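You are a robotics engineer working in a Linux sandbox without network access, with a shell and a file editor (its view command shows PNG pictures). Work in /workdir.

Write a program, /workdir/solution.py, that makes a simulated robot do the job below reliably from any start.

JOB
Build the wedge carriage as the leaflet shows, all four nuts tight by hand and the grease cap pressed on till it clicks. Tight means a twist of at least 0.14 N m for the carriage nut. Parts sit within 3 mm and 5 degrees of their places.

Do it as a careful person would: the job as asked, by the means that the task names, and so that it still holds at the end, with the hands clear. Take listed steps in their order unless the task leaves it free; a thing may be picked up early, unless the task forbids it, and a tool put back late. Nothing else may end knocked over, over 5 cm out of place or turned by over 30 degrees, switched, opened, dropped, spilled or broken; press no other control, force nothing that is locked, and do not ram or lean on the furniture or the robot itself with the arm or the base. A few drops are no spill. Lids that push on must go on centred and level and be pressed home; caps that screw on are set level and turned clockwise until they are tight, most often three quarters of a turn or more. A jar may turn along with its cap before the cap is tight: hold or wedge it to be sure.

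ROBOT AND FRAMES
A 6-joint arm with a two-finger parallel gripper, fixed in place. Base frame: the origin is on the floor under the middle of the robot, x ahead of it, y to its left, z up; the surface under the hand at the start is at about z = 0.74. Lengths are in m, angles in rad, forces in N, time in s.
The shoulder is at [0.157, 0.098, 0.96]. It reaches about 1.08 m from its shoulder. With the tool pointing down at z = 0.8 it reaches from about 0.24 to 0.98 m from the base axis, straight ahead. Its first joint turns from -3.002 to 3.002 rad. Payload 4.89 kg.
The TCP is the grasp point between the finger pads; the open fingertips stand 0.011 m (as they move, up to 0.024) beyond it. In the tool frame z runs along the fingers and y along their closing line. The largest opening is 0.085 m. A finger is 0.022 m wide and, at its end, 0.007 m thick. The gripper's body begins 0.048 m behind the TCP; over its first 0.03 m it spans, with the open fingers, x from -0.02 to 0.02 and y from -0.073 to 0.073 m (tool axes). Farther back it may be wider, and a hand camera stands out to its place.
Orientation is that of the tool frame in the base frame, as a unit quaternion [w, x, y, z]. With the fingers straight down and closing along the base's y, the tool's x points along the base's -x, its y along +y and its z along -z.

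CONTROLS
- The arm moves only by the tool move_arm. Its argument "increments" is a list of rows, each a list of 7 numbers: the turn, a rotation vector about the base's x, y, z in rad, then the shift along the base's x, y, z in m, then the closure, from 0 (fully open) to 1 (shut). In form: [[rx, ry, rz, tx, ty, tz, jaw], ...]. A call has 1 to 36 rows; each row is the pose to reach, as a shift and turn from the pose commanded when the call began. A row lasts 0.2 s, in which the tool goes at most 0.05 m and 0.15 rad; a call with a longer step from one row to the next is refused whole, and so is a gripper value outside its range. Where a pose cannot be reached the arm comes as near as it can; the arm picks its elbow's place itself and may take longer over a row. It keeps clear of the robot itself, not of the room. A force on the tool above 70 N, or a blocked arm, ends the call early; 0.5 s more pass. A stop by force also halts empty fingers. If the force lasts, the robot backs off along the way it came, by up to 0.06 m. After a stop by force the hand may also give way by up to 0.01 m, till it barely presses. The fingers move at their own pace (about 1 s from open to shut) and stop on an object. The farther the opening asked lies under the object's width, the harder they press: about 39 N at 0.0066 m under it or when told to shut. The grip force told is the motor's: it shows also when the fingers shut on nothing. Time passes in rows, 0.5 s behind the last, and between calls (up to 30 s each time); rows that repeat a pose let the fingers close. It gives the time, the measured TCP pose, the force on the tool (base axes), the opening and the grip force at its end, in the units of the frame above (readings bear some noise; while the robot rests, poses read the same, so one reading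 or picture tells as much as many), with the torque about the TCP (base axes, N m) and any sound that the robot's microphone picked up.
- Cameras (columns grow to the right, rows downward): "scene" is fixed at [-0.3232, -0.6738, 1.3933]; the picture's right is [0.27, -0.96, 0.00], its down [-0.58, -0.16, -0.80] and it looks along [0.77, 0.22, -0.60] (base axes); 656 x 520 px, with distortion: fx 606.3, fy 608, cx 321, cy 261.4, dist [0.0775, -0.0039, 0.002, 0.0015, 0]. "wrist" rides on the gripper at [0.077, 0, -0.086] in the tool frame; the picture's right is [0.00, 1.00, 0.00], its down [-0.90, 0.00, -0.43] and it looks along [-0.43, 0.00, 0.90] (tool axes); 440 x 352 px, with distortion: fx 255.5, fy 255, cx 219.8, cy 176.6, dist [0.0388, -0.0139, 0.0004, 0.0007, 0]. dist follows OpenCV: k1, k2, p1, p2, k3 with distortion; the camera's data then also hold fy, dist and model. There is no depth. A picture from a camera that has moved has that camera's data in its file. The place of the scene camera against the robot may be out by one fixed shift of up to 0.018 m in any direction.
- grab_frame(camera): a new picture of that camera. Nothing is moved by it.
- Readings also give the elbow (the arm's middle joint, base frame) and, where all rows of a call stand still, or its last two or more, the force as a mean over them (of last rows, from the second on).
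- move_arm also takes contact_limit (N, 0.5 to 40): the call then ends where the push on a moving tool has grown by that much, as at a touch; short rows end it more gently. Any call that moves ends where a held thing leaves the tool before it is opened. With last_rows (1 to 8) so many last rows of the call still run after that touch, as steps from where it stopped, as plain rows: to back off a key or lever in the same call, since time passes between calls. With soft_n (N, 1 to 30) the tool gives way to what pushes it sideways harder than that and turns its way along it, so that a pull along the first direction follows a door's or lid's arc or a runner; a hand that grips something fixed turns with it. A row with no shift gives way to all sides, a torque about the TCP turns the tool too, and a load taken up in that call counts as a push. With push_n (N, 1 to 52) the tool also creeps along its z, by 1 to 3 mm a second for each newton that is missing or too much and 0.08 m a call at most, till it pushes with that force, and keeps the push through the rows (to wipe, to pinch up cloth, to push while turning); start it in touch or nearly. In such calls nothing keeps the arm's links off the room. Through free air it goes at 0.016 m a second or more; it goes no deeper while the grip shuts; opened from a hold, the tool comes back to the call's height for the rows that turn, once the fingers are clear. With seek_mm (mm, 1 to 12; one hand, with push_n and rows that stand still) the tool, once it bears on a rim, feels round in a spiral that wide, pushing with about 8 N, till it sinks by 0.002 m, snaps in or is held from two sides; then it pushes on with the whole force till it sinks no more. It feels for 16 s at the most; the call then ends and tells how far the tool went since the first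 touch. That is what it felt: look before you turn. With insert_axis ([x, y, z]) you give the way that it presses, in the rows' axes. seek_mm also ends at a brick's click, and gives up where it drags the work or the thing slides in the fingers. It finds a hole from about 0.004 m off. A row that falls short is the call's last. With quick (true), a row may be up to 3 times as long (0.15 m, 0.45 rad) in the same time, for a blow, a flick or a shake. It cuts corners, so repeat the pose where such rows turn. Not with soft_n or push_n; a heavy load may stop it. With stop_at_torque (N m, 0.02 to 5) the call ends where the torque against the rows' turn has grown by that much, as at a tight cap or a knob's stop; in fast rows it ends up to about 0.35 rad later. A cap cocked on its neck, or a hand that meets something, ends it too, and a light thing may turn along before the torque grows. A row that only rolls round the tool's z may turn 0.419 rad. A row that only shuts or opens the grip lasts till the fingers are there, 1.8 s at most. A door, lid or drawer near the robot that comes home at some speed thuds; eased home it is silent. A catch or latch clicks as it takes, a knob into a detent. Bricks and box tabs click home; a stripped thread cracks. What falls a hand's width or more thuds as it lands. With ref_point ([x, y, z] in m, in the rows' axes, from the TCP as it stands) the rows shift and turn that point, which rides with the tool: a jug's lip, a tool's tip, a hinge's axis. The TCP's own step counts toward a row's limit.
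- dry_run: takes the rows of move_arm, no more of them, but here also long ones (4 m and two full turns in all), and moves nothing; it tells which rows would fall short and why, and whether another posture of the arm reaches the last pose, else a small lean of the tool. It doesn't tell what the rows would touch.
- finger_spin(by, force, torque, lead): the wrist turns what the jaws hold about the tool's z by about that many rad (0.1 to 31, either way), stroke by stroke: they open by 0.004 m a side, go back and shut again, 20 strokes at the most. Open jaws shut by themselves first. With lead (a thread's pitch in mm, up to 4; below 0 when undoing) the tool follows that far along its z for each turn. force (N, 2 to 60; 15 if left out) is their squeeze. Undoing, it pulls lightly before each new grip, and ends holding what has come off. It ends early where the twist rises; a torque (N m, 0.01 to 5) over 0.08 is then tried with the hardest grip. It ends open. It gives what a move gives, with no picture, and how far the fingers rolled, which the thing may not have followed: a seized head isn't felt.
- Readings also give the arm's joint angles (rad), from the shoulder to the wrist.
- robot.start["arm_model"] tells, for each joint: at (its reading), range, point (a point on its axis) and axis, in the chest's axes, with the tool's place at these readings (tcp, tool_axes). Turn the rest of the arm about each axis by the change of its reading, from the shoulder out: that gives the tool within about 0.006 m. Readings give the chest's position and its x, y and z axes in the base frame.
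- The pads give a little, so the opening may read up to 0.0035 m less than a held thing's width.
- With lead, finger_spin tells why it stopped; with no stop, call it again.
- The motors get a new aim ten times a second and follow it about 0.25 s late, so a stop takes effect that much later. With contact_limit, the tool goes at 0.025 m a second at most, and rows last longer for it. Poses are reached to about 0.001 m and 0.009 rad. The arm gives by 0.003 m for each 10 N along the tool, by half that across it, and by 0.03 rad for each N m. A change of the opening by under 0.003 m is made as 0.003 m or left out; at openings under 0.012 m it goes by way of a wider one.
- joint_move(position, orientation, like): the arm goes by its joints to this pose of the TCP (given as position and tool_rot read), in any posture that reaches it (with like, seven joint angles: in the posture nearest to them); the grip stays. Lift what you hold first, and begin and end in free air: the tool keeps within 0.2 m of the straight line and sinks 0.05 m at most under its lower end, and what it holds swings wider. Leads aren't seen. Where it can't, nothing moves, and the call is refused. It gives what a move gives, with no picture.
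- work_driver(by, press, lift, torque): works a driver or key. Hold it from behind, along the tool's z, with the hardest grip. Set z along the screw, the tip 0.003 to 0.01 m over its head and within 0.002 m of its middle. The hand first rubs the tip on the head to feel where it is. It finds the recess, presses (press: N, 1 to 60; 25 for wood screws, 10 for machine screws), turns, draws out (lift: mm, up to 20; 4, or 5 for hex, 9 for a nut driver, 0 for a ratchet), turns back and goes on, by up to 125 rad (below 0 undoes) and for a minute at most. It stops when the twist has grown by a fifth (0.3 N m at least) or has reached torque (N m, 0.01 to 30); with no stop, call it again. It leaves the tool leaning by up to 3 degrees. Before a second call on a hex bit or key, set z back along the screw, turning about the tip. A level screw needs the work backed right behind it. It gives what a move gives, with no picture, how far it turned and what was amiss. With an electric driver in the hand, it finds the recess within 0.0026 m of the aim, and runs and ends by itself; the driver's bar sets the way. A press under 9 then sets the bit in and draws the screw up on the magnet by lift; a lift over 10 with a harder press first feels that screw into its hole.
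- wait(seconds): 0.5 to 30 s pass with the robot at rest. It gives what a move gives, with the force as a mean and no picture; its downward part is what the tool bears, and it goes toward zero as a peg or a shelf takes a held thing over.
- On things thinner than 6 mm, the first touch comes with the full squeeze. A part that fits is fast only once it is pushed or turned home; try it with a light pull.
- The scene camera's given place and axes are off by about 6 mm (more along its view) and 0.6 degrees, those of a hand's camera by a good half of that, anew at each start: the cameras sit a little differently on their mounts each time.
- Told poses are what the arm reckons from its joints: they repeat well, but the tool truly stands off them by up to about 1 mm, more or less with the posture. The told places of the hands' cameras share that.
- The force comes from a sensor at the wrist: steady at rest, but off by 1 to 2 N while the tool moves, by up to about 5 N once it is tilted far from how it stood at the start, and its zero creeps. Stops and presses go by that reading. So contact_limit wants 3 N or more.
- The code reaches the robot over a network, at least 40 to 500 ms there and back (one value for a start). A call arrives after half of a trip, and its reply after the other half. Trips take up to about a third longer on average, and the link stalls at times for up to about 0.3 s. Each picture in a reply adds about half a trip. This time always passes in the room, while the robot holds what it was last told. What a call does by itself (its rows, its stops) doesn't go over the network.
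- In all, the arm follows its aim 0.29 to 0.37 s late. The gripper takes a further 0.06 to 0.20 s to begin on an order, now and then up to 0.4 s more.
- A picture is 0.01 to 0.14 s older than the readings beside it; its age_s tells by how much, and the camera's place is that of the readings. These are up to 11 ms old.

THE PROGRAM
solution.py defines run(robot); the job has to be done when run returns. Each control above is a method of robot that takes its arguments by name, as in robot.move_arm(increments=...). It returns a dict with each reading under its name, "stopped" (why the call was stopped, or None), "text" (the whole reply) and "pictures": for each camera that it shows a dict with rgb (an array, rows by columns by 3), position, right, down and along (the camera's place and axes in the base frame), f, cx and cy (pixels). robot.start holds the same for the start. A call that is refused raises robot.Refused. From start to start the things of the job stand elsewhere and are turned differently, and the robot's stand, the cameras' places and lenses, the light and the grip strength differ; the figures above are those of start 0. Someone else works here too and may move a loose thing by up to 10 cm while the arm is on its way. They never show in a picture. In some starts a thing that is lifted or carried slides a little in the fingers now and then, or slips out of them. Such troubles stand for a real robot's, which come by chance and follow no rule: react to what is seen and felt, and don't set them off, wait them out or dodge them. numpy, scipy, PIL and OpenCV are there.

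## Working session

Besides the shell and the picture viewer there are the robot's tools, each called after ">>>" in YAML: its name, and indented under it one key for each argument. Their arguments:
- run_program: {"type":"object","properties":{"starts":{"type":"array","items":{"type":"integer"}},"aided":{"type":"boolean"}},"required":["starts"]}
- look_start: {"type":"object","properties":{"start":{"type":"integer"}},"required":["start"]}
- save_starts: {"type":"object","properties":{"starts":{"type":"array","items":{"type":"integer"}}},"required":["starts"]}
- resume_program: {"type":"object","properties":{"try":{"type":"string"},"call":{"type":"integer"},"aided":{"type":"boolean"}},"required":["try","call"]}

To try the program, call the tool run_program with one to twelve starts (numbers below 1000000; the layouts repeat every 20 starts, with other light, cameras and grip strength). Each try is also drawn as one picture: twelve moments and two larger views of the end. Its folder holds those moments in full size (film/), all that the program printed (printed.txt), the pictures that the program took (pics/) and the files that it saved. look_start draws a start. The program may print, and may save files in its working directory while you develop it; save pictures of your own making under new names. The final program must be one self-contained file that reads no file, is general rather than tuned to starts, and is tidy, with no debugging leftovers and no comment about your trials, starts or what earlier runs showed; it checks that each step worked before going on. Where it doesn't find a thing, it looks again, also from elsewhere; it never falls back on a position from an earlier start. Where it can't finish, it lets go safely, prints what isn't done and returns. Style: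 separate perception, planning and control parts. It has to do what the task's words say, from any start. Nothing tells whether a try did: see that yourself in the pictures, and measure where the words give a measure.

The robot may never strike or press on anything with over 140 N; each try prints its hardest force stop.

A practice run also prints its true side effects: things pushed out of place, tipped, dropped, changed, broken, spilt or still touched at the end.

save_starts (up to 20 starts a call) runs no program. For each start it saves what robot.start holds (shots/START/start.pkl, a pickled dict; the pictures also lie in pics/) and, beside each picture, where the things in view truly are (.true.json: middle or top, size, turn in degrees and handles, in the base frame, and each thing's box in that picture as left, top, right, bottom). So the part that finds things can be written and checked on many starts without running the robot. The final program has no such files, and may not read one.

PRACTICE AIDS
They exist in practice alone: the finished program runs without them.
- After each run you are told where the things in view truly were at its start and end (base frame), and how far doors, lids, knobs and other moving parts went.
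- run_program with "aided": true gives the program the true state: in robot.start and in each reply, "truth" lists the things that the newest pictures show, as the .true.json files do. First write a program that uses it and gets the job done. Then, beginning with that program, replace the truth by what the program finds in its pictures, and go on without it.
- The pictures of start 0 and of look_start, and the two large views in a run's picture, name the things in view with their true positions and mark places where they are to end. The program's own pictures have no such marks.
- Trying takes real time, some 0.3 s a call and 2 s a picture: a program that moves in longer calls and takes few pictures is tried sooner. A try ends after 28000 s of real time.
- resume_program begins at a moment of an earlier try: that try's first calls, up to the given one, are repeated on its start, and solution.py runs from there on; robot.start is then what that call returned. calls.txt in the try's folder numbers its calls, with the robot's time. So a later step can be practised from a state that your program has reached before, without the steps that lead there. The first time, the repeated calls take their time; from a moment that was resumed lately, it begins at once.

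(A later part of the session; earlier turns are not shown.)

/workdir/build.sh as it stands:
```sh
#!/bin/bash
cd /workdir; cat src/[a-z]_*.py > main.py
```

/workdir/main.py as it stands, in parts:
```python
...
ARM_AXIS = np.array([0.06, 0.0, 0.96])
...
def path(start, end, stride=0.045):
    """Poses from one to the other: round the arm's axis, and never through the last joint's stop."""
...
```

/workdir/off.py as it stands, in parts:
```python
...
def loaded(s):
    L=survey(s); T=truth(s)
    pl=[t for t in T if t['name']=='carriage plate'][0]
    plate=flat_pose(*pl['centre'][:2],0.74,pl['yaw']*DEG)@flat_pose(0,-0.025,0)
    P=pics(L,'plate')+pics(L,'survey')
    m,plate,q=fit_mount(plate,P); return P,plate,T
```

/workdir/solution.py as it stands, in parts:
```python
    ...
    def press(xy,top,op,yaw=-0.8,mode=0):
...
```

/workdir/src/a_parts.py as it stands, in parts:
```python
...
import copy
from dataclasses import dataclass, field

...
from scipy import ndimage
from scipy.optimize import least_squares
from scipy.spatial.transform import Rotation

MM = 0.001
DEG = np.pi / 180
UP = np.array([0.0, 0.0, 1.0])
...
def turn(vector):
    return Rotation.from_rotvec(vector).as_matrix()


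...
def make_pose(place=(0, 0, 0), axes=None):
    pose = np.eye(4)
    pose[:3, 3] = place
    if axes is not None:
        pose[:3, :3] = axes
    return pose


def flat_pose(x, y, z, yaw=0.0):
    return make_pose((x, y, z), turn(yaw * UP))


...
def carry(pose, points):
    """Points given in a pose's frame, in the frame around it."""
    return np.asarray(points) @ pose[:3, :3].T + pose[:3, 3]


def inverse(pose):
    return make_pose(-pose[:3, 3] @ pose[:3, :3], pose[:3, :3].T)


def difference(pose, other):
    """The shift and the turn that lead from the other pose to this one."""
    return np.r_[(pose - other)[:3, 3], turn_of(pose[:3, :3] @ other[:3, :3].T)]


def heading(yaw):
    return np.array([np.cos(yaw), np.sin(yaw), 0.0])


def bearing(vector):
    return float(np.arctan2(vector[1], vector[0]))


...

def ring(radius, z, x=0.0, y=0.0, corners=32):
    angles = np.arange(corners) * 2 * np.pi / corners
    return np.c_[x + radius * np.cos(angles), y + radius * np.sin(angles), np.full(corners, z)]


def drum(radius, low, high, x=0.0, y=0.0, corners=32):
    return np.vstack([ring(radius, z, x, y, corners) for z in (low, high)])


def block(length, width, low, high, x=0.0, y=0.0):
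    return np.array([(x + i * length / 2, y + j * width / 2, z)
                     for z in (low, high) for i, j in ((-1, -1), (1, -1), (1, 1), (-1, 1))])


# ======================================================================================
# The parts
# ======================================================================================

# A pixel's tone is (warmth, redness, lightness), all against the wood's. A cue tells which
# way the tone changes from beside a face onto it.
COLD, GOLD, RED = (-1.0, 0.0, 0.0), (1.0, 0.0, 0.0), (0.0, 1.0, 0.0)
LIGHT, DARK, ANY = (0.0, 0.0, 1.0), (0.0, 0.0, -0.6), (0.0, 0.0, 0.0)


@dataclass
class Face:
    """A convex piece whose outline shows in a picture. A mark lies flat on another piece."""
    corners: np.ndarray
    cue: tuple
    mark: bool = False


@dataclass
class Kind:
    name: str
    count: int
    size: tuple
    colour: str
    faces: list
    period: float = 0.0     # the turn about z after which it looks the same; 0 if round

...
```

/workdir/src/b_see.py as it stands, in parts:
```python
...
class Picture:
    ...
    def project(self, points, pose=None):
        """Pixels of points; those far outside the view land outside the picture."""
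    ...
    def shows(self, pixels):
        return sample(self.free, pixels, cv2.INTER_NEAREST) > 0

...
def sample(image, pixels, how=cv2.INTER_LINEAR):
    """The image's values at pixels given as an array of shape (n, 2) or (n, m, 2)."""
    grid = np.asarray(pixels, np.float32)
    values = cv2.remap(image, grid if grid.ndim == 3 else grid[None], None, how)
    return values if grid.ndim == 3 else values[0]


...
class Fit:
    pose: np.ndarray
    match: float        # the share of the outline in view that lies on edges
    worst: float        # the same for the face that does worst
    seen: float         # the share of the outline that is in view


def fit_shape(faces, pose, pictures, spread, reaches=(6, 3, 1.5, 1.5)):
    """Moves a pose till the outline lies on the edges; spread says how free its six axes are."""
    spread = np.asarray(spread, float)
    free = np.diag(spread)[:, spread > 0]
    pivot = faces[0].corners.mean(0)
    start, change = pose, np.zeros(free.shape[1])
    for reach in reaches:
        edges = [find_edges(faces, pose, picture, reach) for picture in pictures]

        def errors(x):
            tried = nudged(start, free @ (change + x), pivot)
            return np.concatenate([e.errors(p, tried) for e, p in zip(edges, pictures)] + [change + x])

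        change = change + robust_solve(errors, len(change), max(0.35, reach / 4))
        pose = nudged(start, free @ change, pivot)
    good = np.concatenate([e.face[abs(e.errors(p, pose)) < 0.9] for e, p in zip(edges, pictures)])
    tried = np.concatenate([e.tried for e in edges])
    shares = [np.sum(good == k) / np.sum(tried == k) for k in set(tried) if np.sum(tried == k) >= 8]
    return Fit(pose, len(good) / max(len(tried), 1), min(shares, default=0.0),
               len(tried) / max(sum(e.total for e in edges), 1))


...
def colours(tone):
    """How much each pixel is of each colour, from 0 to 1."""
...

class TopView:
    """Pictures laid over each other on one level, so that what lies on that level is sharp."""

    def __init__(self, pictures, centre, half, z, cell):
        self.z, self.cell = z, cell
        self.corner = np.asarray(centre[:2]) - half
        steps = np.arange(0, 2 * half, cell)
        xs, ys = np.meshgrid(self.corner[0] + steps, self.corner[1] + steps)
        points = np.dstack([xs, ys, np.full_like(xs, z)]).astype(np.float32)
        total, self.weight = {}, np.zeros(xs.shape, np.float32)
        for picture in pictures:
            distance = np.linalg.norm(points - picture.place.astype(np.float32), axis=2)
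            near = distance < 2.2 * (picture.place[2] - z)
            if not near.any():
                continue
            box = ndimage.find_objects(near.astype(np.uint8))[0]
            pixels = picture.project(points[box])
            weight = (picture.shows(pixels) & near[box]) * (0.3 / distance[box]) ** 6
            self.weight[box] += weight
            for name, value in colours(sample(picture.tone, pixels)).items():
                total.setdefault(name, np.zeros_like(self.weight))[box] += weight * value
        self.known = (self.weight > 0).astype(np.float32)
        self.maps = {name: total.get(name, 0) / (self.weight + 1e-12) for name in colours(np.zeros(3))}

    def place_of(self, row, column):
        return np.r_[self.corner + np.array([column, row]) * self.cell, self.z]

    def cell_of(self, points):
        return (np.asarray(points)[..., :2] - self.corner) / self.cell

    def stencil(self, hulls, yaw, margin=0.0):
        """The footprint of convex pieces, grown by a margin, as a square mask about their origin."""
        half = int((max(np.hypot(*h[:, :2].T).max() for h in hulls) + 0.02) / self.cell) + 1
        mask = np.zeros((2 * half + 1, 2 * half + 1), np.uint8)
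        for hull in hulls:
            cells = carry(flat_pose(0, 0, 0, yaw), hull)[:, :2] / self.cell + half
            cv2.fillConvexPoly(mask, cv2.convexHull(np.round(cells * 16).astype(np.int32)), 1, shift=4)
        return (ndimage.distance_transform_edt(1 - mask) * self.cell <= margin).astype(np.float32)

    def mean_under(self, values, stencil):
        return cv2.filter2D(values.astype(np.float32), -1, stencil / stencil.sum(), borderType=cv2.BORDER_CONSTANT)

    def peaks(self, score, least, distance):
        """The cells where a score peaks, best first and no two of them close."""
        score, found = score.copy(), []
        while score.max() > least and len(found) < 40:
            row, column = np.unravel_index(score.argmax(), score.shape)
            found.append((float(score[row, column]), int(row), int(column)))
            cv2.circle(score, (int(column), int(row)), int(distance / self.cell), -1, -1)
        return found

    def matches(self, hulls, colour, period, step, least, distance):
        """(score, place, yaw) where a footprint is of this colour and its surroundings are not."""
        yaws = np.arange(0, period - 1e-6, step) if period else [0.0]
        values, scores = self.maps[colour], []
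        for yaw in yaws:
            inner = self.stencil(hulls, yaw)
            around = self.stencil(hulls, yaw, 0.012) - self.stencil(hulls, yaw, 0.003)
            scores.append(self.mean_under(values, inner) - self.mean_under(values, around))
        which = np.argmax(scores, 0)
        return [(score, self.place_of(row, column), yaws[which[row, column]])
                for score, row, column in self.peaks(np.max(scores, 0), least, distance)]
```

View /workdir/tmp/a.png

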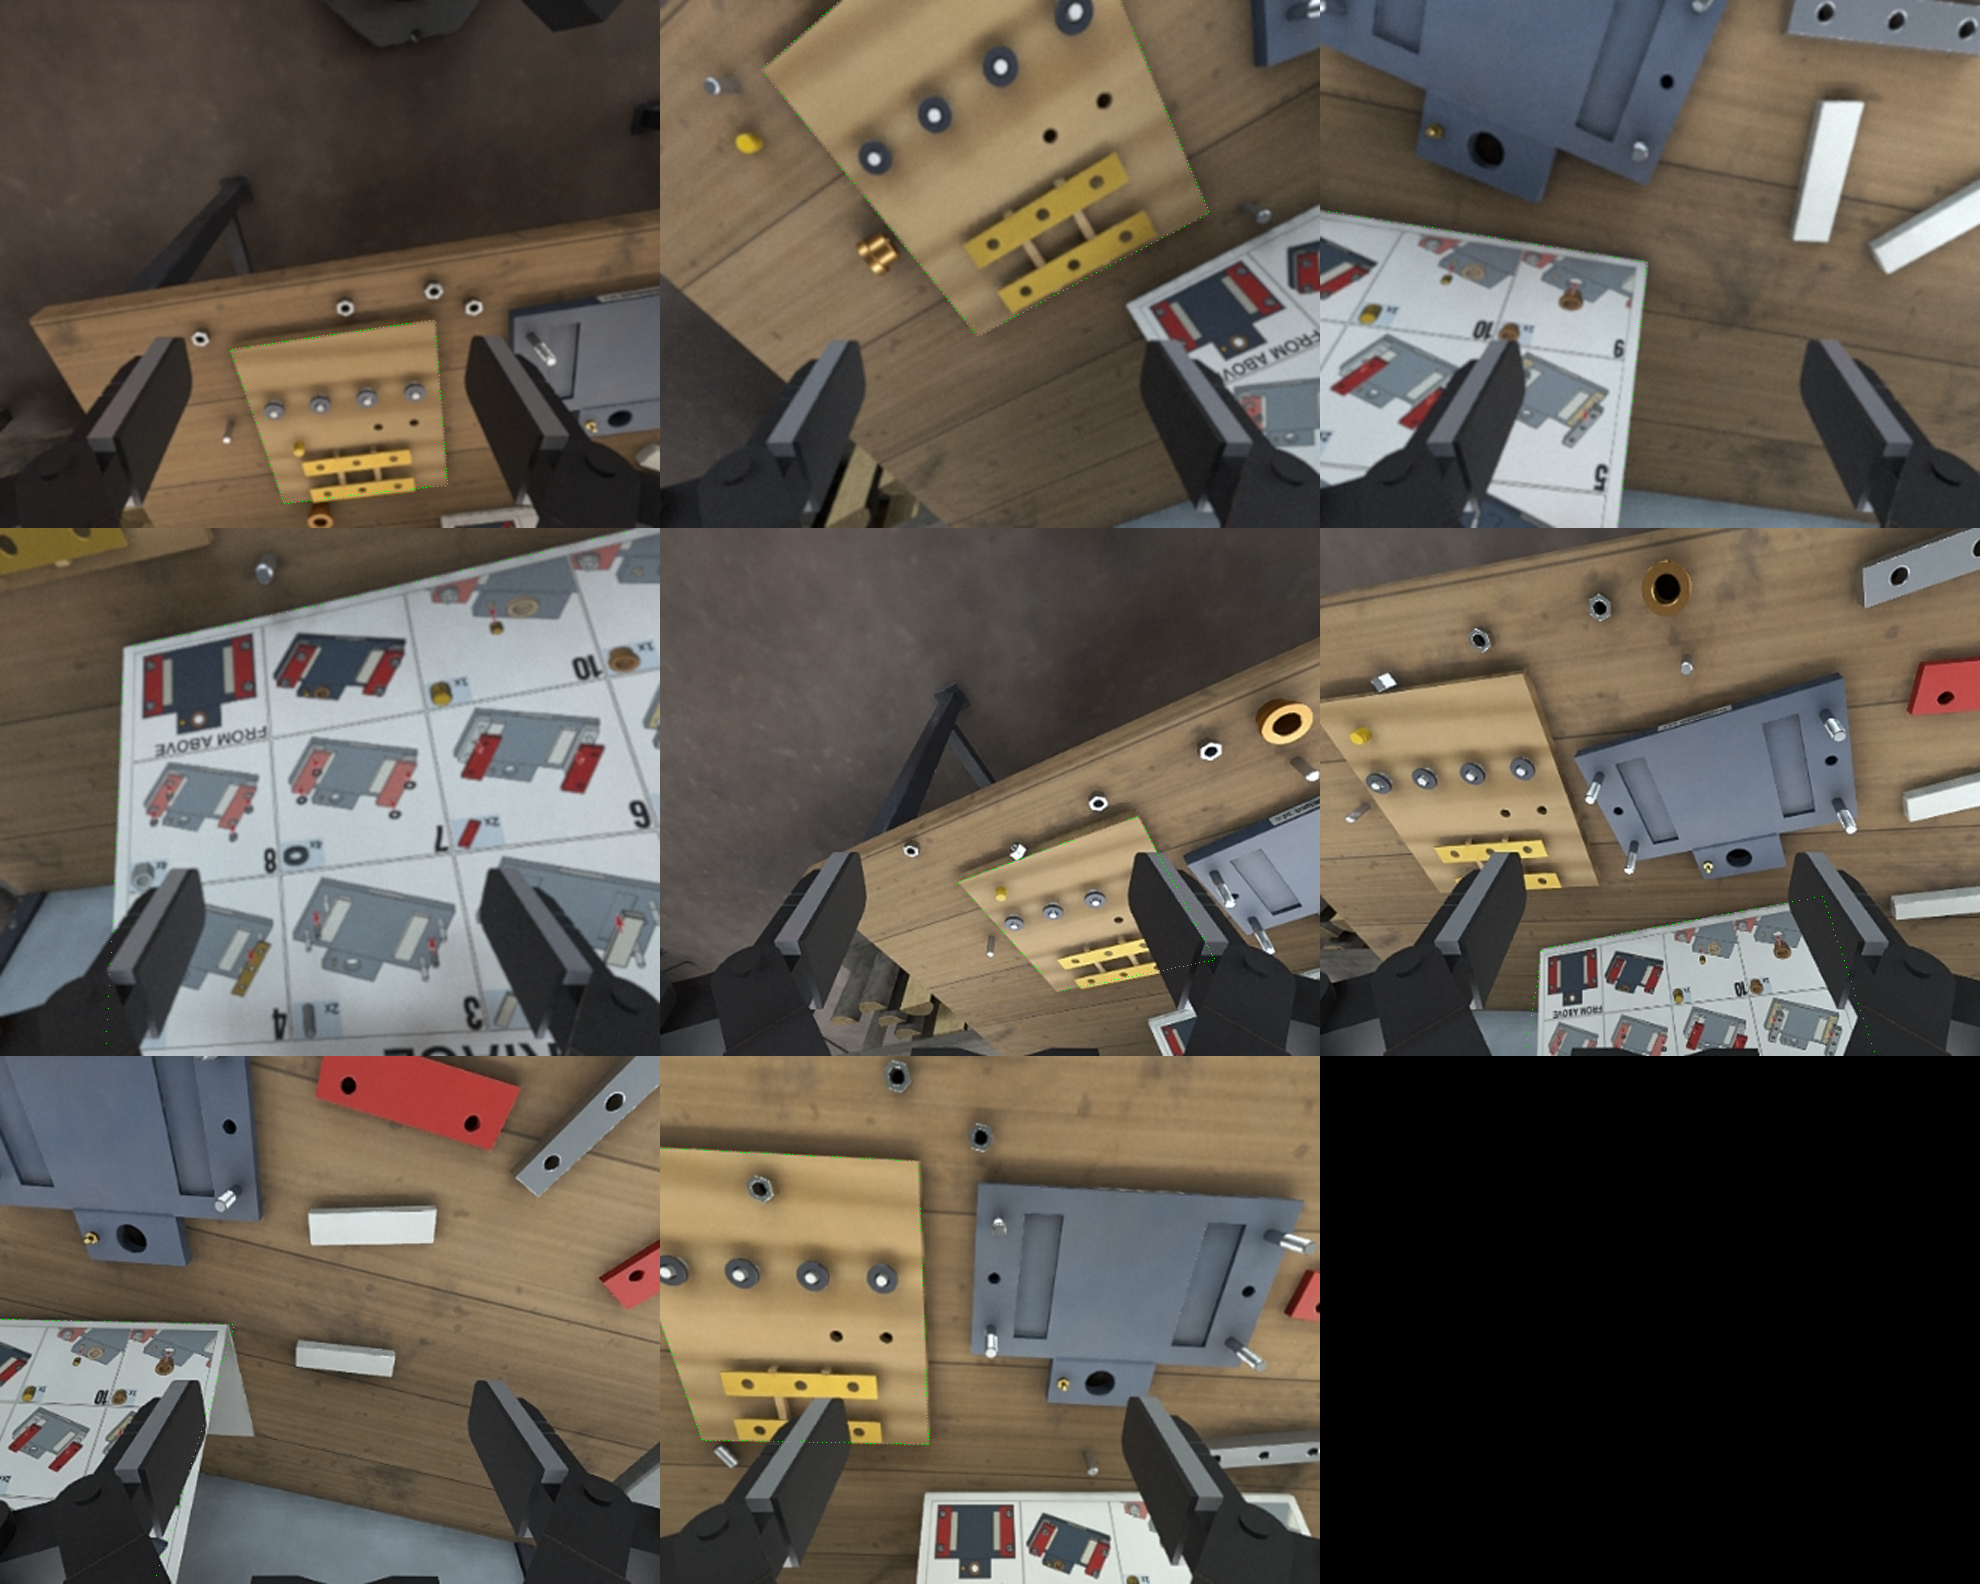

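```bash
cd /workdir && python - <<'E'
s=open('src/a_parts.py').read()
a=s.index("def ring(radius"); 
head=s[:a].replace("from dataclasses import dataclass, field","from dataclasses import dataclass").replace("from scipy.optimize import least_squares\n","")
open('src/a_parts.py','w').write(head+'''def ring(radius, z, x=0.0, y=0.0, corners=32):
    angles = np.arange(corners) * 2 * np.pi / corners
    return np.c_[x + radius * np.cos(angles), y + radius * np.sin(angles), np.full(corners, z)]


def drum(radius, low, high, corners=32):
    return np.vstack([ring(radius, z, corners=corners) for z in (low, high)])


def block(length, width, low, high, x=0.0, y=0.0):
    return np.array([(x + i * length / 2, y + j * width / 2, z)
                     for z in (low, high) for i, j in ((-1, -1), (1, -1), (1, 1), (-1, 1))])


@dataclass
class Solid:
    """A box or a cylinder about the origin of its pose."""
    pose: np.ndarray
    half: np.ndarray
    round: bool = False

    def at(self, pose):
        return Solid(pose @ self.pose, self.half, self.round)

    @property
    def corners(self):
        x, y, z = self.half
        return carry(self.pose, drum(x, -z, z, 16) if self.round else block(2 * x, 2 * y, -z, z))

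    def distances(self, points):
        """How far points are from it; below zero inside."""
        local = abs((np.asarray(points) - self.pose[:3, 3]) @ self.pose[:3, :3])
        if self.round:
            local[..., 0] = np.hypot(local[..., 0], local[..., 1])
            local[..., 1] = -1
        beyond = local - self.half
        return np.linalg.norm(np.maximum(beyond, 0), axis=-1) + np.minimum(beyond.max(-1), 0)


def box(length, width, low, high, x=0.0, y=0.0):
    return Solid(make_pose((x, y, (low + high) / 2)), np.array([length, width, high - low]) / 2)


def post(radius, low, high, x=0.0, y=0.0):
    return Solid(make_pose((x, y, (low + high) / 2)), np.array([radius, radius, (high - low) / 2]), True)


# ======================================================================================
# The parts
# ======================================================================================

# A pixel's tone is (warmth, redness, lightness), all against the wood's. A cue tells which
# way the tone changes from beside a face onto it.
COLD, GOLD, RED = (-1.0, 0.0, 0.0), (1.0, 0.0, 0.0), (0.0, 1.0, 0.0)
LIGHT, DARK, ANY = (0.0, 0.0, 1.0), (0.0, 0.0, -0.6), (0.0, 0.0, 0.0)


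@dataclass
class Face:
    """A convex piece whose outline shows in a picture. A mark lies flat on another piece."""
    corners: np.ndarray
    cue: tuple
    mark: bool = False


@dataclass(eq=False)
class Kind:
    """A kind of thing. Upright steel mirrors the wood in its sides, so only its top is a face."""
    name: str
    colour: str
    body: list
    faces: list
    period: float = 0.0     # the turn about z after which it looks the same; 0 if round
    width: float = 0.0      # across the fingers
    tips: float = 0.0       # how far over its underside the fingertips hold it
    toppled: tuple = ()     # the tilts at which it can rest other than upright
    sides: list = None      # its faces when it rests so
    steady: float = 0.0     # the tilt from which it still settles upright

    @property
    def corners(self):
        return np.vstack([solid.corners for solid in self.body])

    @property
    def height(self):
        return self.corners[:, 2].max()

    @property
    def is_bar(self):
        return self.body[0].half[0] > 0.04


def holes(xs, y, z, radius, cue=DARK):
    return [Face(ring(radius, z, x, y), cue, mark=True) for x in xs]


BENCH_Z = 0.74
PLATE_TOP, STUD_TOP = 16 * MM, 59 * MM
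STUD_X, STUD_Y, POCKET_X = 108 * MM, 48 * MM, 72 * MM
STUDS = [(i * STUD_X, j * STUD_Y) for i in (-1, 1) for j in (-1, 1)]
BORE, NIPPLE = (0.0, 100 * MM), (36 * MM, 100 * MM)
KEEPER_HOLES_Y = 8 * MM
BOARD_TOP, RACK_TOP = 14 * MM, 22 * MM
PEGS = [(-47.5 * MM, y * MM) for y in (-84, -28, 28, 84)]
RACKS = [(60.5 * MM, 0.0), (114.5 * MM, 0.0)]

PLATE = Kind(
    "carriage plate", "blue",
    [box(0.25, 0.15, 0, PLATE_TOP), box(0.096, 0.08, 0, PLATE_TOP, 0, 0.085),
     post(6 * MM, 0, 28 * MM, *NIPPLE), *[post(5 * MM, 0, STUD_TOP, *at) for at in STUDS]],
    [Face(block(0.25, 0.15, 0, PLATE_TOP), COLD), Face(block(0.096, 0.08, 0, PLATE_TOP, 0, 0.085), COLD),
     *holes([BORE[0]], BORE[1], PLATE_TOP, 14.15 * MM), *holes([-STUD_X, STUD_X], 0, PLATE_TOP, 5.1 * MM)],
    period=2 * np.pi)
BOARD = Kind(
    "board", "wood",
    [box(0.275, 0.23, 0, BOARD_TOP), *[box(0.1, 0.007, 0, RACK_TOP, 0.0875, y) for y in (-0.024, 0.024)],
     *[post(0.005, 0, 0.03, *at) for at in PEGS], *[post(0.008, 0, RACK_TOP, *at) for at in PEGS]],
    [Face(block(0.275, 0.23, BOARD_TOP, BOARD_TOP), ANY)], period=2 * np.pi)
SLOPE = make_pose((0, 0, 0.005), turn((60 * DEG, 0, 0)))
LEAFLET = Kind(
    "leaflet", "grey",
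    [box(0.43, 0.31, -0.06, 0.004, 0, 0.15).at(SLOPE), box(0.43, 0.12, 0, 0.2, 0, 0.18)],
    [Face(carry(SLOPE, block(0.42, 0.297, 0, 0, 0, 0.1485)), COLD)], period=2 * np.pi)

PAD = Kind(
    "wear pad", "white", [box(0.11, 0.03, 0, 12.5 * MM)],
    [Face(block(0.11, 0.03, 0, 12.3 * MM), LIGHT)],
    period=np.pi, width=0.03, tips=6.5 * MM)
DOWEL = Kind(
    "dowel pin", "grey", [post(5 * MM, 0, 28 * MM)],
    [Face(ring(4.7 * MM, 27.8 * MM), COLD)],
    width=0.01, tips=13 * MM, toppled=(90 * DEG,), sides=[Face(drum(5 * MM, 0.3 * MM, 27.7 * MM), ANY)], steady=5 * DEG)
SHIM = Kind(
    "brass shim", "gold", [box(0.14, 0.026, 0, 1.5 * MM)],
    [Face(block(0.14, 0.026, 0.5 * MM, 1.5 * MM), GOLD), *holes([-STUD_Y, 0, STUD_Y], 0, 1.5 * MM, 5.5 * MM, ANY)],
    period=np.pi, width=0.026, tips=-3 * MM)
SPACER = Kind(
    "spacer bar", "grey", [box(0.14, 0.026, 0, 18 * MM)],
    [Face(block(0.14, 0.026, 17.8 * MM, 17.8 * MM), COLD), *holes([-STUD_Y, 0, STUD_Y], 0, 17.6 * MM, 5.35 * MM)],
    period=np.pi, width=0.026, tips=7.5 * MM)
KEEPER = Kind(
    "keeper bar", "red", [box(0.14, 0.042, 0, 0.01)],
    [Face(block(0.14, 0.042, 0, 0.01), RED), *holes([-STUD_Y, STUD_Y], KEEPER_HOLES_Y, 9.8 * MM, 5.5 * MM)],
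    period=2 * np.pi, width=0.042, tips=2 * MM)
WASHER = Kind(
    "washer", "grey", [post(12.5 * MM, 0, 4 * MM)],
    [Face(drum(12.4 * MM, 0.5 * MM, 4 * MM), COLD)],
    width=0.025, tips=0.7 * MM)
NUT = Kind(
    "nut", "grey", [post(9.3 * MM, 0, 0.01)],
    [Face(ring(9.85 * MM, 0.01, corners=6), COLD), *holes([0], 0, 0.01, 5.25 * MM)],
    period=np.pi / 3, width=0.017, tips=2.5 * MM, toppled=(90 * DEG,), steady=35 * DEG,
    sides=[Face(drum(9.8 * MM, 0, 0.01, 6), ANY), *holes([0], 0, 0.01, 5.25 * MM), *holes([0], 0, 0, 5.25 * MM)])
BUSH = Kind(
    "flanged bush", "gold", [post(18 * MM, 15 * MM, 23 * MM), post(14 * MM, 0, 15 * MM)],
    [Face(ring(17.8 * MM, 22.7 * MM), GOLD), *holes([0], 0, 22.7 * MM, 10.1 * MM, ANY)],
    width=0.036, tips=13 * MM, toppled=(75 * DEG, np.pi), steady=25 * DEG,
    sides=[Face(drum(18 * MM, 15 * MM, 23 * MM), ANY), Face(drum(14 * MM, 0, 15 * MM), ANY),
           *holes([0], 0, 23 * MM, 10.1 * MM, ANY), *holes([0], 0, 0, 10.1 * MM, ANY)])
CAP = Kind(
    "grease cap", "gold", [post(6.5 * MM, 0, 13 * MM)],
    [Face(drum(6.5 * MM, 0, 12.7 * MM), GOLD)],
    width=0.013, tips=4 * MM, toppled=(90 * DEG, np.pi), steady=20 * DEG,
    sides=[Face(drum(6.5 * MM, 0, 12.7 * MM), GOLD), *holes([0], 0, 0, 3.5 * MM)])


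@dataclass(eq=False)
class Thing:
    kind: Kind
    pose: np.ndarray

    @property
    def middle(self):
        return carry(self.pose, (0, 0, self.kind.height / 2))

    @property
    def upright(self):
        return self.pose[2, 2] > 0.9

    @property
    def solids(self):
        return [solid.at(self.pose) for solid in self.kind.body]

    @property
    def faces(self):
        return self.kind.faces if self.upright else self.kind.sides


def resting(kind, tilt):
    """A part's pose when it rests with this tilt on the level z = 0, its middle over the origin."""
    axes = turn((0, tilt, 0)) @ turn(UP * (30 * DEG if tilt and kind is NUT else 0))
    corners = (kind.sides[0].corners if tilt and kind is NUT else kind.corners) @ axes.T
    return make_pose((-axes[0, 2] * kind.height / 2, 0, -corners[:, 2].min()), axes)


@dataclass(eq=False)
class Slot:
    """A part's place on the plate. A push fit goes in freely only up to the last bit, its press."""
    kind: Kind
    pose: np.ndarray
    mouth: float            # the height at which the part's underside first meets the plate
    press: float = 0.0


SLOTS = [
    *[Slot(PAD, flat_pose(side * POCKET_X, 0, 11 * MM, np.pi / 2), PLATE_TOP) for side in (-1, 1)],
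    *[Slot(DOWEL, flat_pose(side * STUD_X, 0, 3.7 * MM), PLATE_TOP, 4.5 * MM) for side in (-1, 1)],
    *[Slot(SHIM, flat_pose(side * STUD_X, 0, PLATE_TOP, np.pi / 2), STUD_TOP) for side in (-1, 1)],
    *[Slot(SPACER, flat_pose(side * STUD_X, 0, 17.5 * MM, np.pi / 2), STUD_TOP) for side in (-1, 1)],
    *[Slot(KEEPER, flat_pose(side * (STUD_X - KEEPER_HOLES_Y), 0, 35.5 * MM, -side * np.pi / 2), STUD_TOP)
      for side in (-1, 1)],
    *[Slot(WASHER, flat_pose(*at, 45.5 * MM), STUD_TOP) for at in STUDS],
    *[Slot(NUT, flat_pose(*at, 49.5 * MM), STUD_TOP) for at in STUDS],
    Slot(BUSH, flat_pose(*BORE, 0.8 * MM), PLATE_TOP, 9.2 * MM),
    Slot(CAP, flat_pose(*NIPPLE, 19.4 * MM), 28 * MM, 1.8 * MM)]
''')
s=open('src/b_see.py').read()
a=s.index("class TopView:")
s=s[:a]+'''class TopView:
    """Pictures laid over each other on one level, so that what lies on that level is sharp."""

    def __init__(self, pictures, centre, half, z, cell):
        self.z, self.cell = z, cell
        self.corner = np.asarray(centre[:2]) - half
        steps = np.arange(0, 2 * half, cell)
        xs, ys = np.meshgrid(self.corner[0] + steps, self.corner[1] + steps)
        points = np.dstack([xs, ys, np.full_like(xs, z)])
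        total = {name: np.zeros(xs.shape, np.float32) for name in colours(np.zeros(3))}
        weights = np.zeros(xs.shape, np.float32)
        for picture in pictures:
            distance = np.linalg.norm(points - picture.place, axis=2)
            near = distance < 2.0 * (picture.place[2] - z)
            if not near.any():
                continue
            area = ndimage.find_objects(near.astype(np.uint8))[0]
            pixels = picture.project(points[area])
            weight = (picture.shows(pixels) & near[area]) * (0.3 / distance[area]) ** 4
            weights[area] += weight
            for name, value in colours(sample(picture.tone, pixels)).items():
                total[name][area] += weight * value
        self.maps = {name: value / (weights + 1e-12) for name, value in total.items()}

    def place_of(self, row, column):
        return np.r_[self.corner + np.array([column, row]) * self.cell, self.z]

    def footprint(self, hulls, yaw):
        """For a square of cells about their origin, how far each is from these convex pieces."""
        half = int((max(np.hypot(*h[:, :2].T).max() for h in hulls) + 0.014) / self.cell) + 1
        outside = np.ones((2 * half + 1, 2 * half + 1), np.uint8)
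        for hull in hulls:
            cells = carry(flat_pose(0, 0, 0, yaw), hull)[:, :2] / self.cell + half
            cv2.fillConvexPoly(outside, cv2.convexHull(np.round(cells * 16).astype(np.int32)), 0, shift=4)
        return ndimage.distance_transform_edt(outside) * self.cell

    def mean(self, colour, mask):
        """Round each cell, how much of a mask is of this colour."""
        return cv2.filter2D(self.maps[colour], -1, np.float32(mask / mask.sum()), borderType=cv2.BORDER_CONSTANT)

    def peaks(self, scores, yaws, least, distance, most):
        """(place, yaw) where the best of several yaws' scores peaks, best first and no two close."""
        score, which, found = np.max(scores, 0), np.argmax(scores, 0), []
        while score.max() > least and len(found) < most:
            row, column = np.unravel_index(score.argmax(), score.shape)
            found.append((self.place_of(row, column), yaws[which[row, column]]))
            cv2.circle(score, (int(column), int(row)), int(distance / self.cell), -1, -1)
        return found

    def matches(self, hulls, colour, yaws, least, distance, most):
        """(place, yaw) where a footprint is of this colour and what surrounds it is not."""
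        scores = []
        for yaw in yaws:
            away = self.footprint(hulls, yaw)
            around = (away > 0.003) & (away < 0.011)
            scores.append(self.mean(colour, away == 0) - self.mean(colour, around))
        return self.peaks(scores, yaws, least, distance, most)
'''
s=s.replace('''def fit_shape(faces''','''def fit_shape(faces''').replace('''    seen: float         # the share of the outline that is in view
''','''    seen: float         # the share of the outline that is in view
    points: int         # how many points of it are
''').replace('''len(tried) / max(sum(e.total for e in edges), 1))''','''len(tried) / max(sum(e.total for e in edges), 1), len(tried))''')
open('src/b_see.py','w').write(s)
E
cat > src/c_find.py <<'E'


# ---- finding things -------------------------------------------------------------------

class Layout:
    """What is known of the bench."""

    def __init__(self):
        self.plate = self.board = self.leaflet = None
        self.loose = []
        self.filled = []
        self.bare = None        # a top view that tells where the bench is bare

    @property
    def fitted(self):
        return [Thing(slot.kind, self.plate.pose @ slot.pose) for slot in self.filled]

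    @property
    def things(self):
        return [t for t in (self.plate, self.board, self.leaflet) if t] + self.fitted + self.loose

    def solids(self, without=None):
        bench = box(4, 4, BENCH_Z - 0.2, BENCH_Z)
        return [bench] + [s for thing in self.things if thing is not without for s in thing.solids]

    def missing(self, kind):
        return sum(slot.kind is kind and slot not in self.filled for slot in SLOTS)

    def bears(self, kind, place, level):
        """Whether a part of this kind can rest on this level here."""
        def over(thing, margin):
            point = np.r_[place[:2], BENCH_Z + 5 * MM]
            return thing is not None and min(s.distances(point) for s in thing.solids[:2]) < margin

        if over(self.leaflet, 0.003):
            return False
        if level == RACK_TOP:
            return self.board is None or over(self.board, 0)
        if level == BOARD_TOP:
            return over(self.board, 0.002) or over(self.plate, 0.002)
        return not over(self.board, -0.004) and not over(self.plate, -0.004)


class Sight:
    """Some pictures of an area of the bench, and what can be found in them."""

    def __init__(self, pictures, centre, half, cell):
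        self.pictures, self.centre, self.half, self.cell = pictures, centre, half, cell
        self._views = {}

    def view(self, height):
        step = round(height / (4 * self.cell))
        if step not in self._views:
            z = BENCH_Z + step * 4 * self.cell
            self._views[step] = TopView(self.pictures, self.centre, self.half, z, self.cell)
        return self._views[step]

    def nearest(self, place, count):
        """The pictures that show a place best."""
        showing = [p for p in self.pictures if p.shows(p.project([place]))[0]]
        return sorted(showing, key=lambda p: np.linalg.norm(p.place - place))[:count]

    def plate(self):
        hulls = [face.corners for face in PLATE.faces[:2]]
        for place, yaw in self.view(PLATE_TOP).matches(hulls, "blue", np.arange(0, 360, 6) * DEG, 0.3, 0.1, 4):
            for picture in self.nearest(place, 3):
                fit = fit_shape(PLATE.faces, flat_pose(*place[:2], BENCH_Z, yaw), [picture],
                                (0.02, 0.02, 0.005, 0.01, 0.01, 0.1), (14, 9, 5, 3, 2))
                if fit.match > 0.6 and fit.seen > 0.5:
                    return Thing(PLATE, flat_pose(*fit.pose[:2, 3], BENCH_Z, bearing(fit.pose[:, 0])))
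        return None

    def leaflet(self):
        """Told by its foot: a strip of paper with wood before it and at both ends."""
        view, yaws = self.view(0), np.arange(0, 360, 4) * DEG
        frame = [block(0.5, 0.1, 0, 0)]
        strips = [block(0.41, 0.012, 0, 0, 0, 0.01)], [block(0.41, 0.01, 0, 0, 0, -0.009)], \
                 [block(0.02, 0.02, 0, 0, x, 0.0) for x in (-0.235, 0.235)]
        scores = []
        for yaw in yaws:
            paper, before, ends = [view.footprint(strip, yaw) == 0 for strip in strips]
            scores.append(view.mean("white", paper) * view.mean("wood", before) * view.mean("wood", ends))
        fits = [fit_shape(LEAFLET.faces, flat_pose(*place[:2], BENCH_Z, yaw), self.nearest(place, 6),
                          (0.02, 0.02, 0, 0, 0, 0.1), (16, 10, 6, 3, 2))
                for place, yaw in view.peaks(scores, yaws, 0.1, 0.03, 5) if self.nearest(place, 1)]
        fits = [fit for fit in fits if fit.match > 0.5]
        return Thing(LEAFLET, max(fits, key=lambda fit: fit.match).pose) if fits else None

    def board(self, shims):
        """Told by a shim on its rack."""
        fits = []
        for shim in shims:
            for rack in RACKS:
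                for yaw in (-np.pi / 2, np.pi / 2):
                    pose = shim.pose @ inverse(flat_pose(*rack, RACK_TOP, yaw))
                    fits.append(fit_shape(BOARD.faces, pose, self.nearest(pose[:3, 3], 6),
                                          (0.003, 0.003, 0.001, 0, 0, 0.02), (3, 2, 1.5)))
        best = max(fits, key=lambda fit: fit.match, default=None)
        return Thing(BOARD, best.pose) if best and best.match > 0.6 else None

    def parts(self, kind, layout, toppled=False):
        """(worth, thing) for whatever looks like this kind of part."""
        levels = [RACK_TOP] * (kind in (SHIM, WASHER)) + [0.0, BOARD_TOP]
        found = []
        for tilt in kind.toppled if toppled else (0.0,):
            rest = resting(kind, tilt)
            hulls = [carry(rest, solid.corners) for solid in kind.body]
            lying = abs(rest[2, 2]) < 0.9
            yaws = np.arange(0, 180, 6 if kind.is_bar else 15) * DEG if kind.is_bar or lying else [0.0]
            height = np.vstack(hulls)[:, 2].max() * (0.7 if lying else 1)
            for level in levels:
                for place, yaw in self.view(level + height).matches(hulls, kind.colour, yaws, 0.2, kind.width, 30):
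                    if layout.bears(kind, place, level):
                        found += self._fitted(kind, flat_pose(*place[:2], BENCH_Z + level, yaw), rest, place)
        return sorted(found, key=lambda item: -item[0])

    def _fitted(self, kind, ground, rest, top):
        pictures = self.nearest(top, 4)
        if not pictures:
            return []
        thing = Thing(kind, rest)
        lying = abs(rest[2, 2]) < 0.9
        turns = (0, np.pi) if kind is KEEPER or lying and kind in (BUSH, CAP) else (0, np.pi / 6) if kind is NUT else (0,)
        spread = (0.003, 0.003, 0.0007, 0, 0, 0.2 if kind.period or lying else 0)
        reaches = (6, 3, 1.5, 1.5) if kind.is_bar or lying else (3, 2, 1.5)
        fit = max((fit_shape(thing.faces, ground @ flat_pose(0, 0, 0, extra) @ rest, pictures, spread, reaches)
                   for extra in turns), key=lambda fit: fit.match + fit.worst)
        return [(fit.match, Thing(kind, fit.pose), fit)]
E
sed -i '/^        frame = \[block(0.5/d' src/c_find.py
./build.sh; cat > tmp/t7.py <<'E'
import sys; sys.path.insert(0,'.')
from off import *
for s in map(int,sys.argv[1:]):
    P,plate,T=loaded(s); t=time.time()
    c=ARM_AXIS+0.55*heading(bearing(plate[:3,3]-ARM_AXIS))
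    lay=Layout(); C=Sight(P[4:],c,0.7,0.004); pl=C.plate(); lay.plate=Thing(PLATE,plate); lay.leaflet=C.leaflet()
    print(s,'plate',None if pl is None else np.round(difference(pl.pose,plate)*1000),'leaflet',lay.leaflet and np.round(lay.leaflet.pose[:2,3],3),round(time.time()-t,1))
    S=Sight(P,c,0.68,0.0015)
    for k in (SHIM,KEEPER,SPACER,PAD,BUSH,WASHER,NUT,CAP,DOWEL):
        t=time.time(); F=S.parts(k,lay)
        if k is SHIM: lay.board=S.board([f[1] for f in F[:2]]); print('  board',lay.board is not None)
        tr=[x['centre'] for x in T if k.name in x['name']]
        print('  ',k.name,round(time.time()-t,1),len(F),' '.join(f"{'*' if any(np.linalg.norm(th.middle-c)<0.004 for c in tr) else ''}{f.match:.2f}/{f.worst:.2f}/{f.points}" for w,th,f in F[:7]))
E
python tmp/t7.py 100 106
```

```text
100 plate [ 0. -0. -0.  0.  0.  1.] leaflet [ 0.655 -0.586] 2.7
  board True
   brass shim 12.4 39 *0.75/0.67/411 *0.70/0.57/435 0.46/0.15/471 0.43/0.11/415 0.42/0.12/467 0.39/0.00/432 0.34/0.11/410
   keeper bar 6.4 25 *0.93/0.91/456 *0.84/0.82/470 0.49/0.21/192 0.43/0.00/463 0.36/0.00/462 0.36/0.00/465 0.34/0.19/251
   spacer bar 5.3 29 *0.96/0.81/506 *0.95/0.69/560 0.69/0.00/424 0.60/0.00/452 0.57/0.00/568 0.56/0.00/557 0.56/0.00/500
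   wear pad 5.1 27 *0.99/0.99/329 *0.87/0.87/299 0.57/0.57/315 0.55/0.55/346 0.53/0.53/291 0.51/0.51/228 0.51/0.51/309
   flanged bush 1.5 8 0.48/0.43/73 0.36/0.30/166 0.28/0.23/190 0.27/0.26/193 0.26/0.22/193 0.26/0.18/168 0.24/0.16/173
   washer 2.1 33 *0.98/0.98/92 *0.97/0.97/93 *0.95/0.95/91 *0.93/0.93/80 0.86/0.86/14 0.70/0.70/93 0.70/0.70/79
   nut 0.9 28 0.94/0.84/79 0.93/0.92/83 0.90/0.85/120 0.90/0.79/117 0.33/0.00/24 0.33/0.00/24 0.31/0.22/36
   grease cap 0.5 32 0.81/0.81/59 0.46/0.46/57 0.42/0.42/24 0.39/0.39/59 0.36/0.36/50 0.36/0.36/53 0.35/0.35/60
   dowel pin 1.8 22 *1.00/1.00/48 *0.94/0.94/50 0.67/0.67/12 0.50/0.50/12 0.50/0.50/12 0.42/0.42/12 0.38/0.38/24
106 plate [ 0. -0. -1.  0.  0.  0.] leaflet [ 0.566 -0.705] 2.4
  board True
   brass shim 8.8 16 0.85/0.67/61 0.70/0.50/66 0.68/0.33/62 *0.65/0.28/215 0.62/0.17/220 0.61/0.50/67 0.59/0.33/205
   keeper bar 5.7 21 *1.00/1.00/519 *0.90/0.88/528 0.53/0.00/401 0.47/0.00/561 0.45/0.00/519 0.45/0.00/524 0.27/0.00/449
   spacer bar 5.0 27 *0.94/0.92/532 *0.94/0.83/542 0.67/0.00/506 0.58/0.00/530 0.57/0.00/557 0.56/0.00/609 0.56/0.00/603
   wear pad 5.1 23 *0.94/0.94/370 *0.93/0.93/340 0.62/0.62/362 0.58/0.58/328 0.53/0.53/335 0.53/0.53/394 0.47/0.47/348
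   flanged bush 1.4 7 *0.66/0.52/223 0.58/0.53/31 0.48/0.24/29 0.47/0.27/51 0.47/0.35/79 0.43/0.34/95 0.26/0.12/142
   washer 1.7 22 0.73/0.73/59 0.71/0.71/63 0.64/0.64/58 0.60/0.60/70 0.43/0.43/91 0.40/0.40/48 0.35/0.35/37
   nut 0.8 26 0.97/0.94/72 0.97/0.94/115 0.86/0.84/109 0.43/0.10/100 0.42/0.38/97 0.41/0.29/96 0.36/0.10/97
   grease cap 0.3 25 0.71/0.71/51 0.67/0.67/12 0.61/0.61/51 0.50/0.50/12 0.50/0.50/12 0.43/0.43/30 0.42/0.42/12
   dowel pin 1.4 25 1.00/1.00/36 *0.96/0.96/48 *0.83/0.83/24 0.71/0.71/24 0.67/0.67/12 0.58/0.58/12 0.50/0.50/12
```

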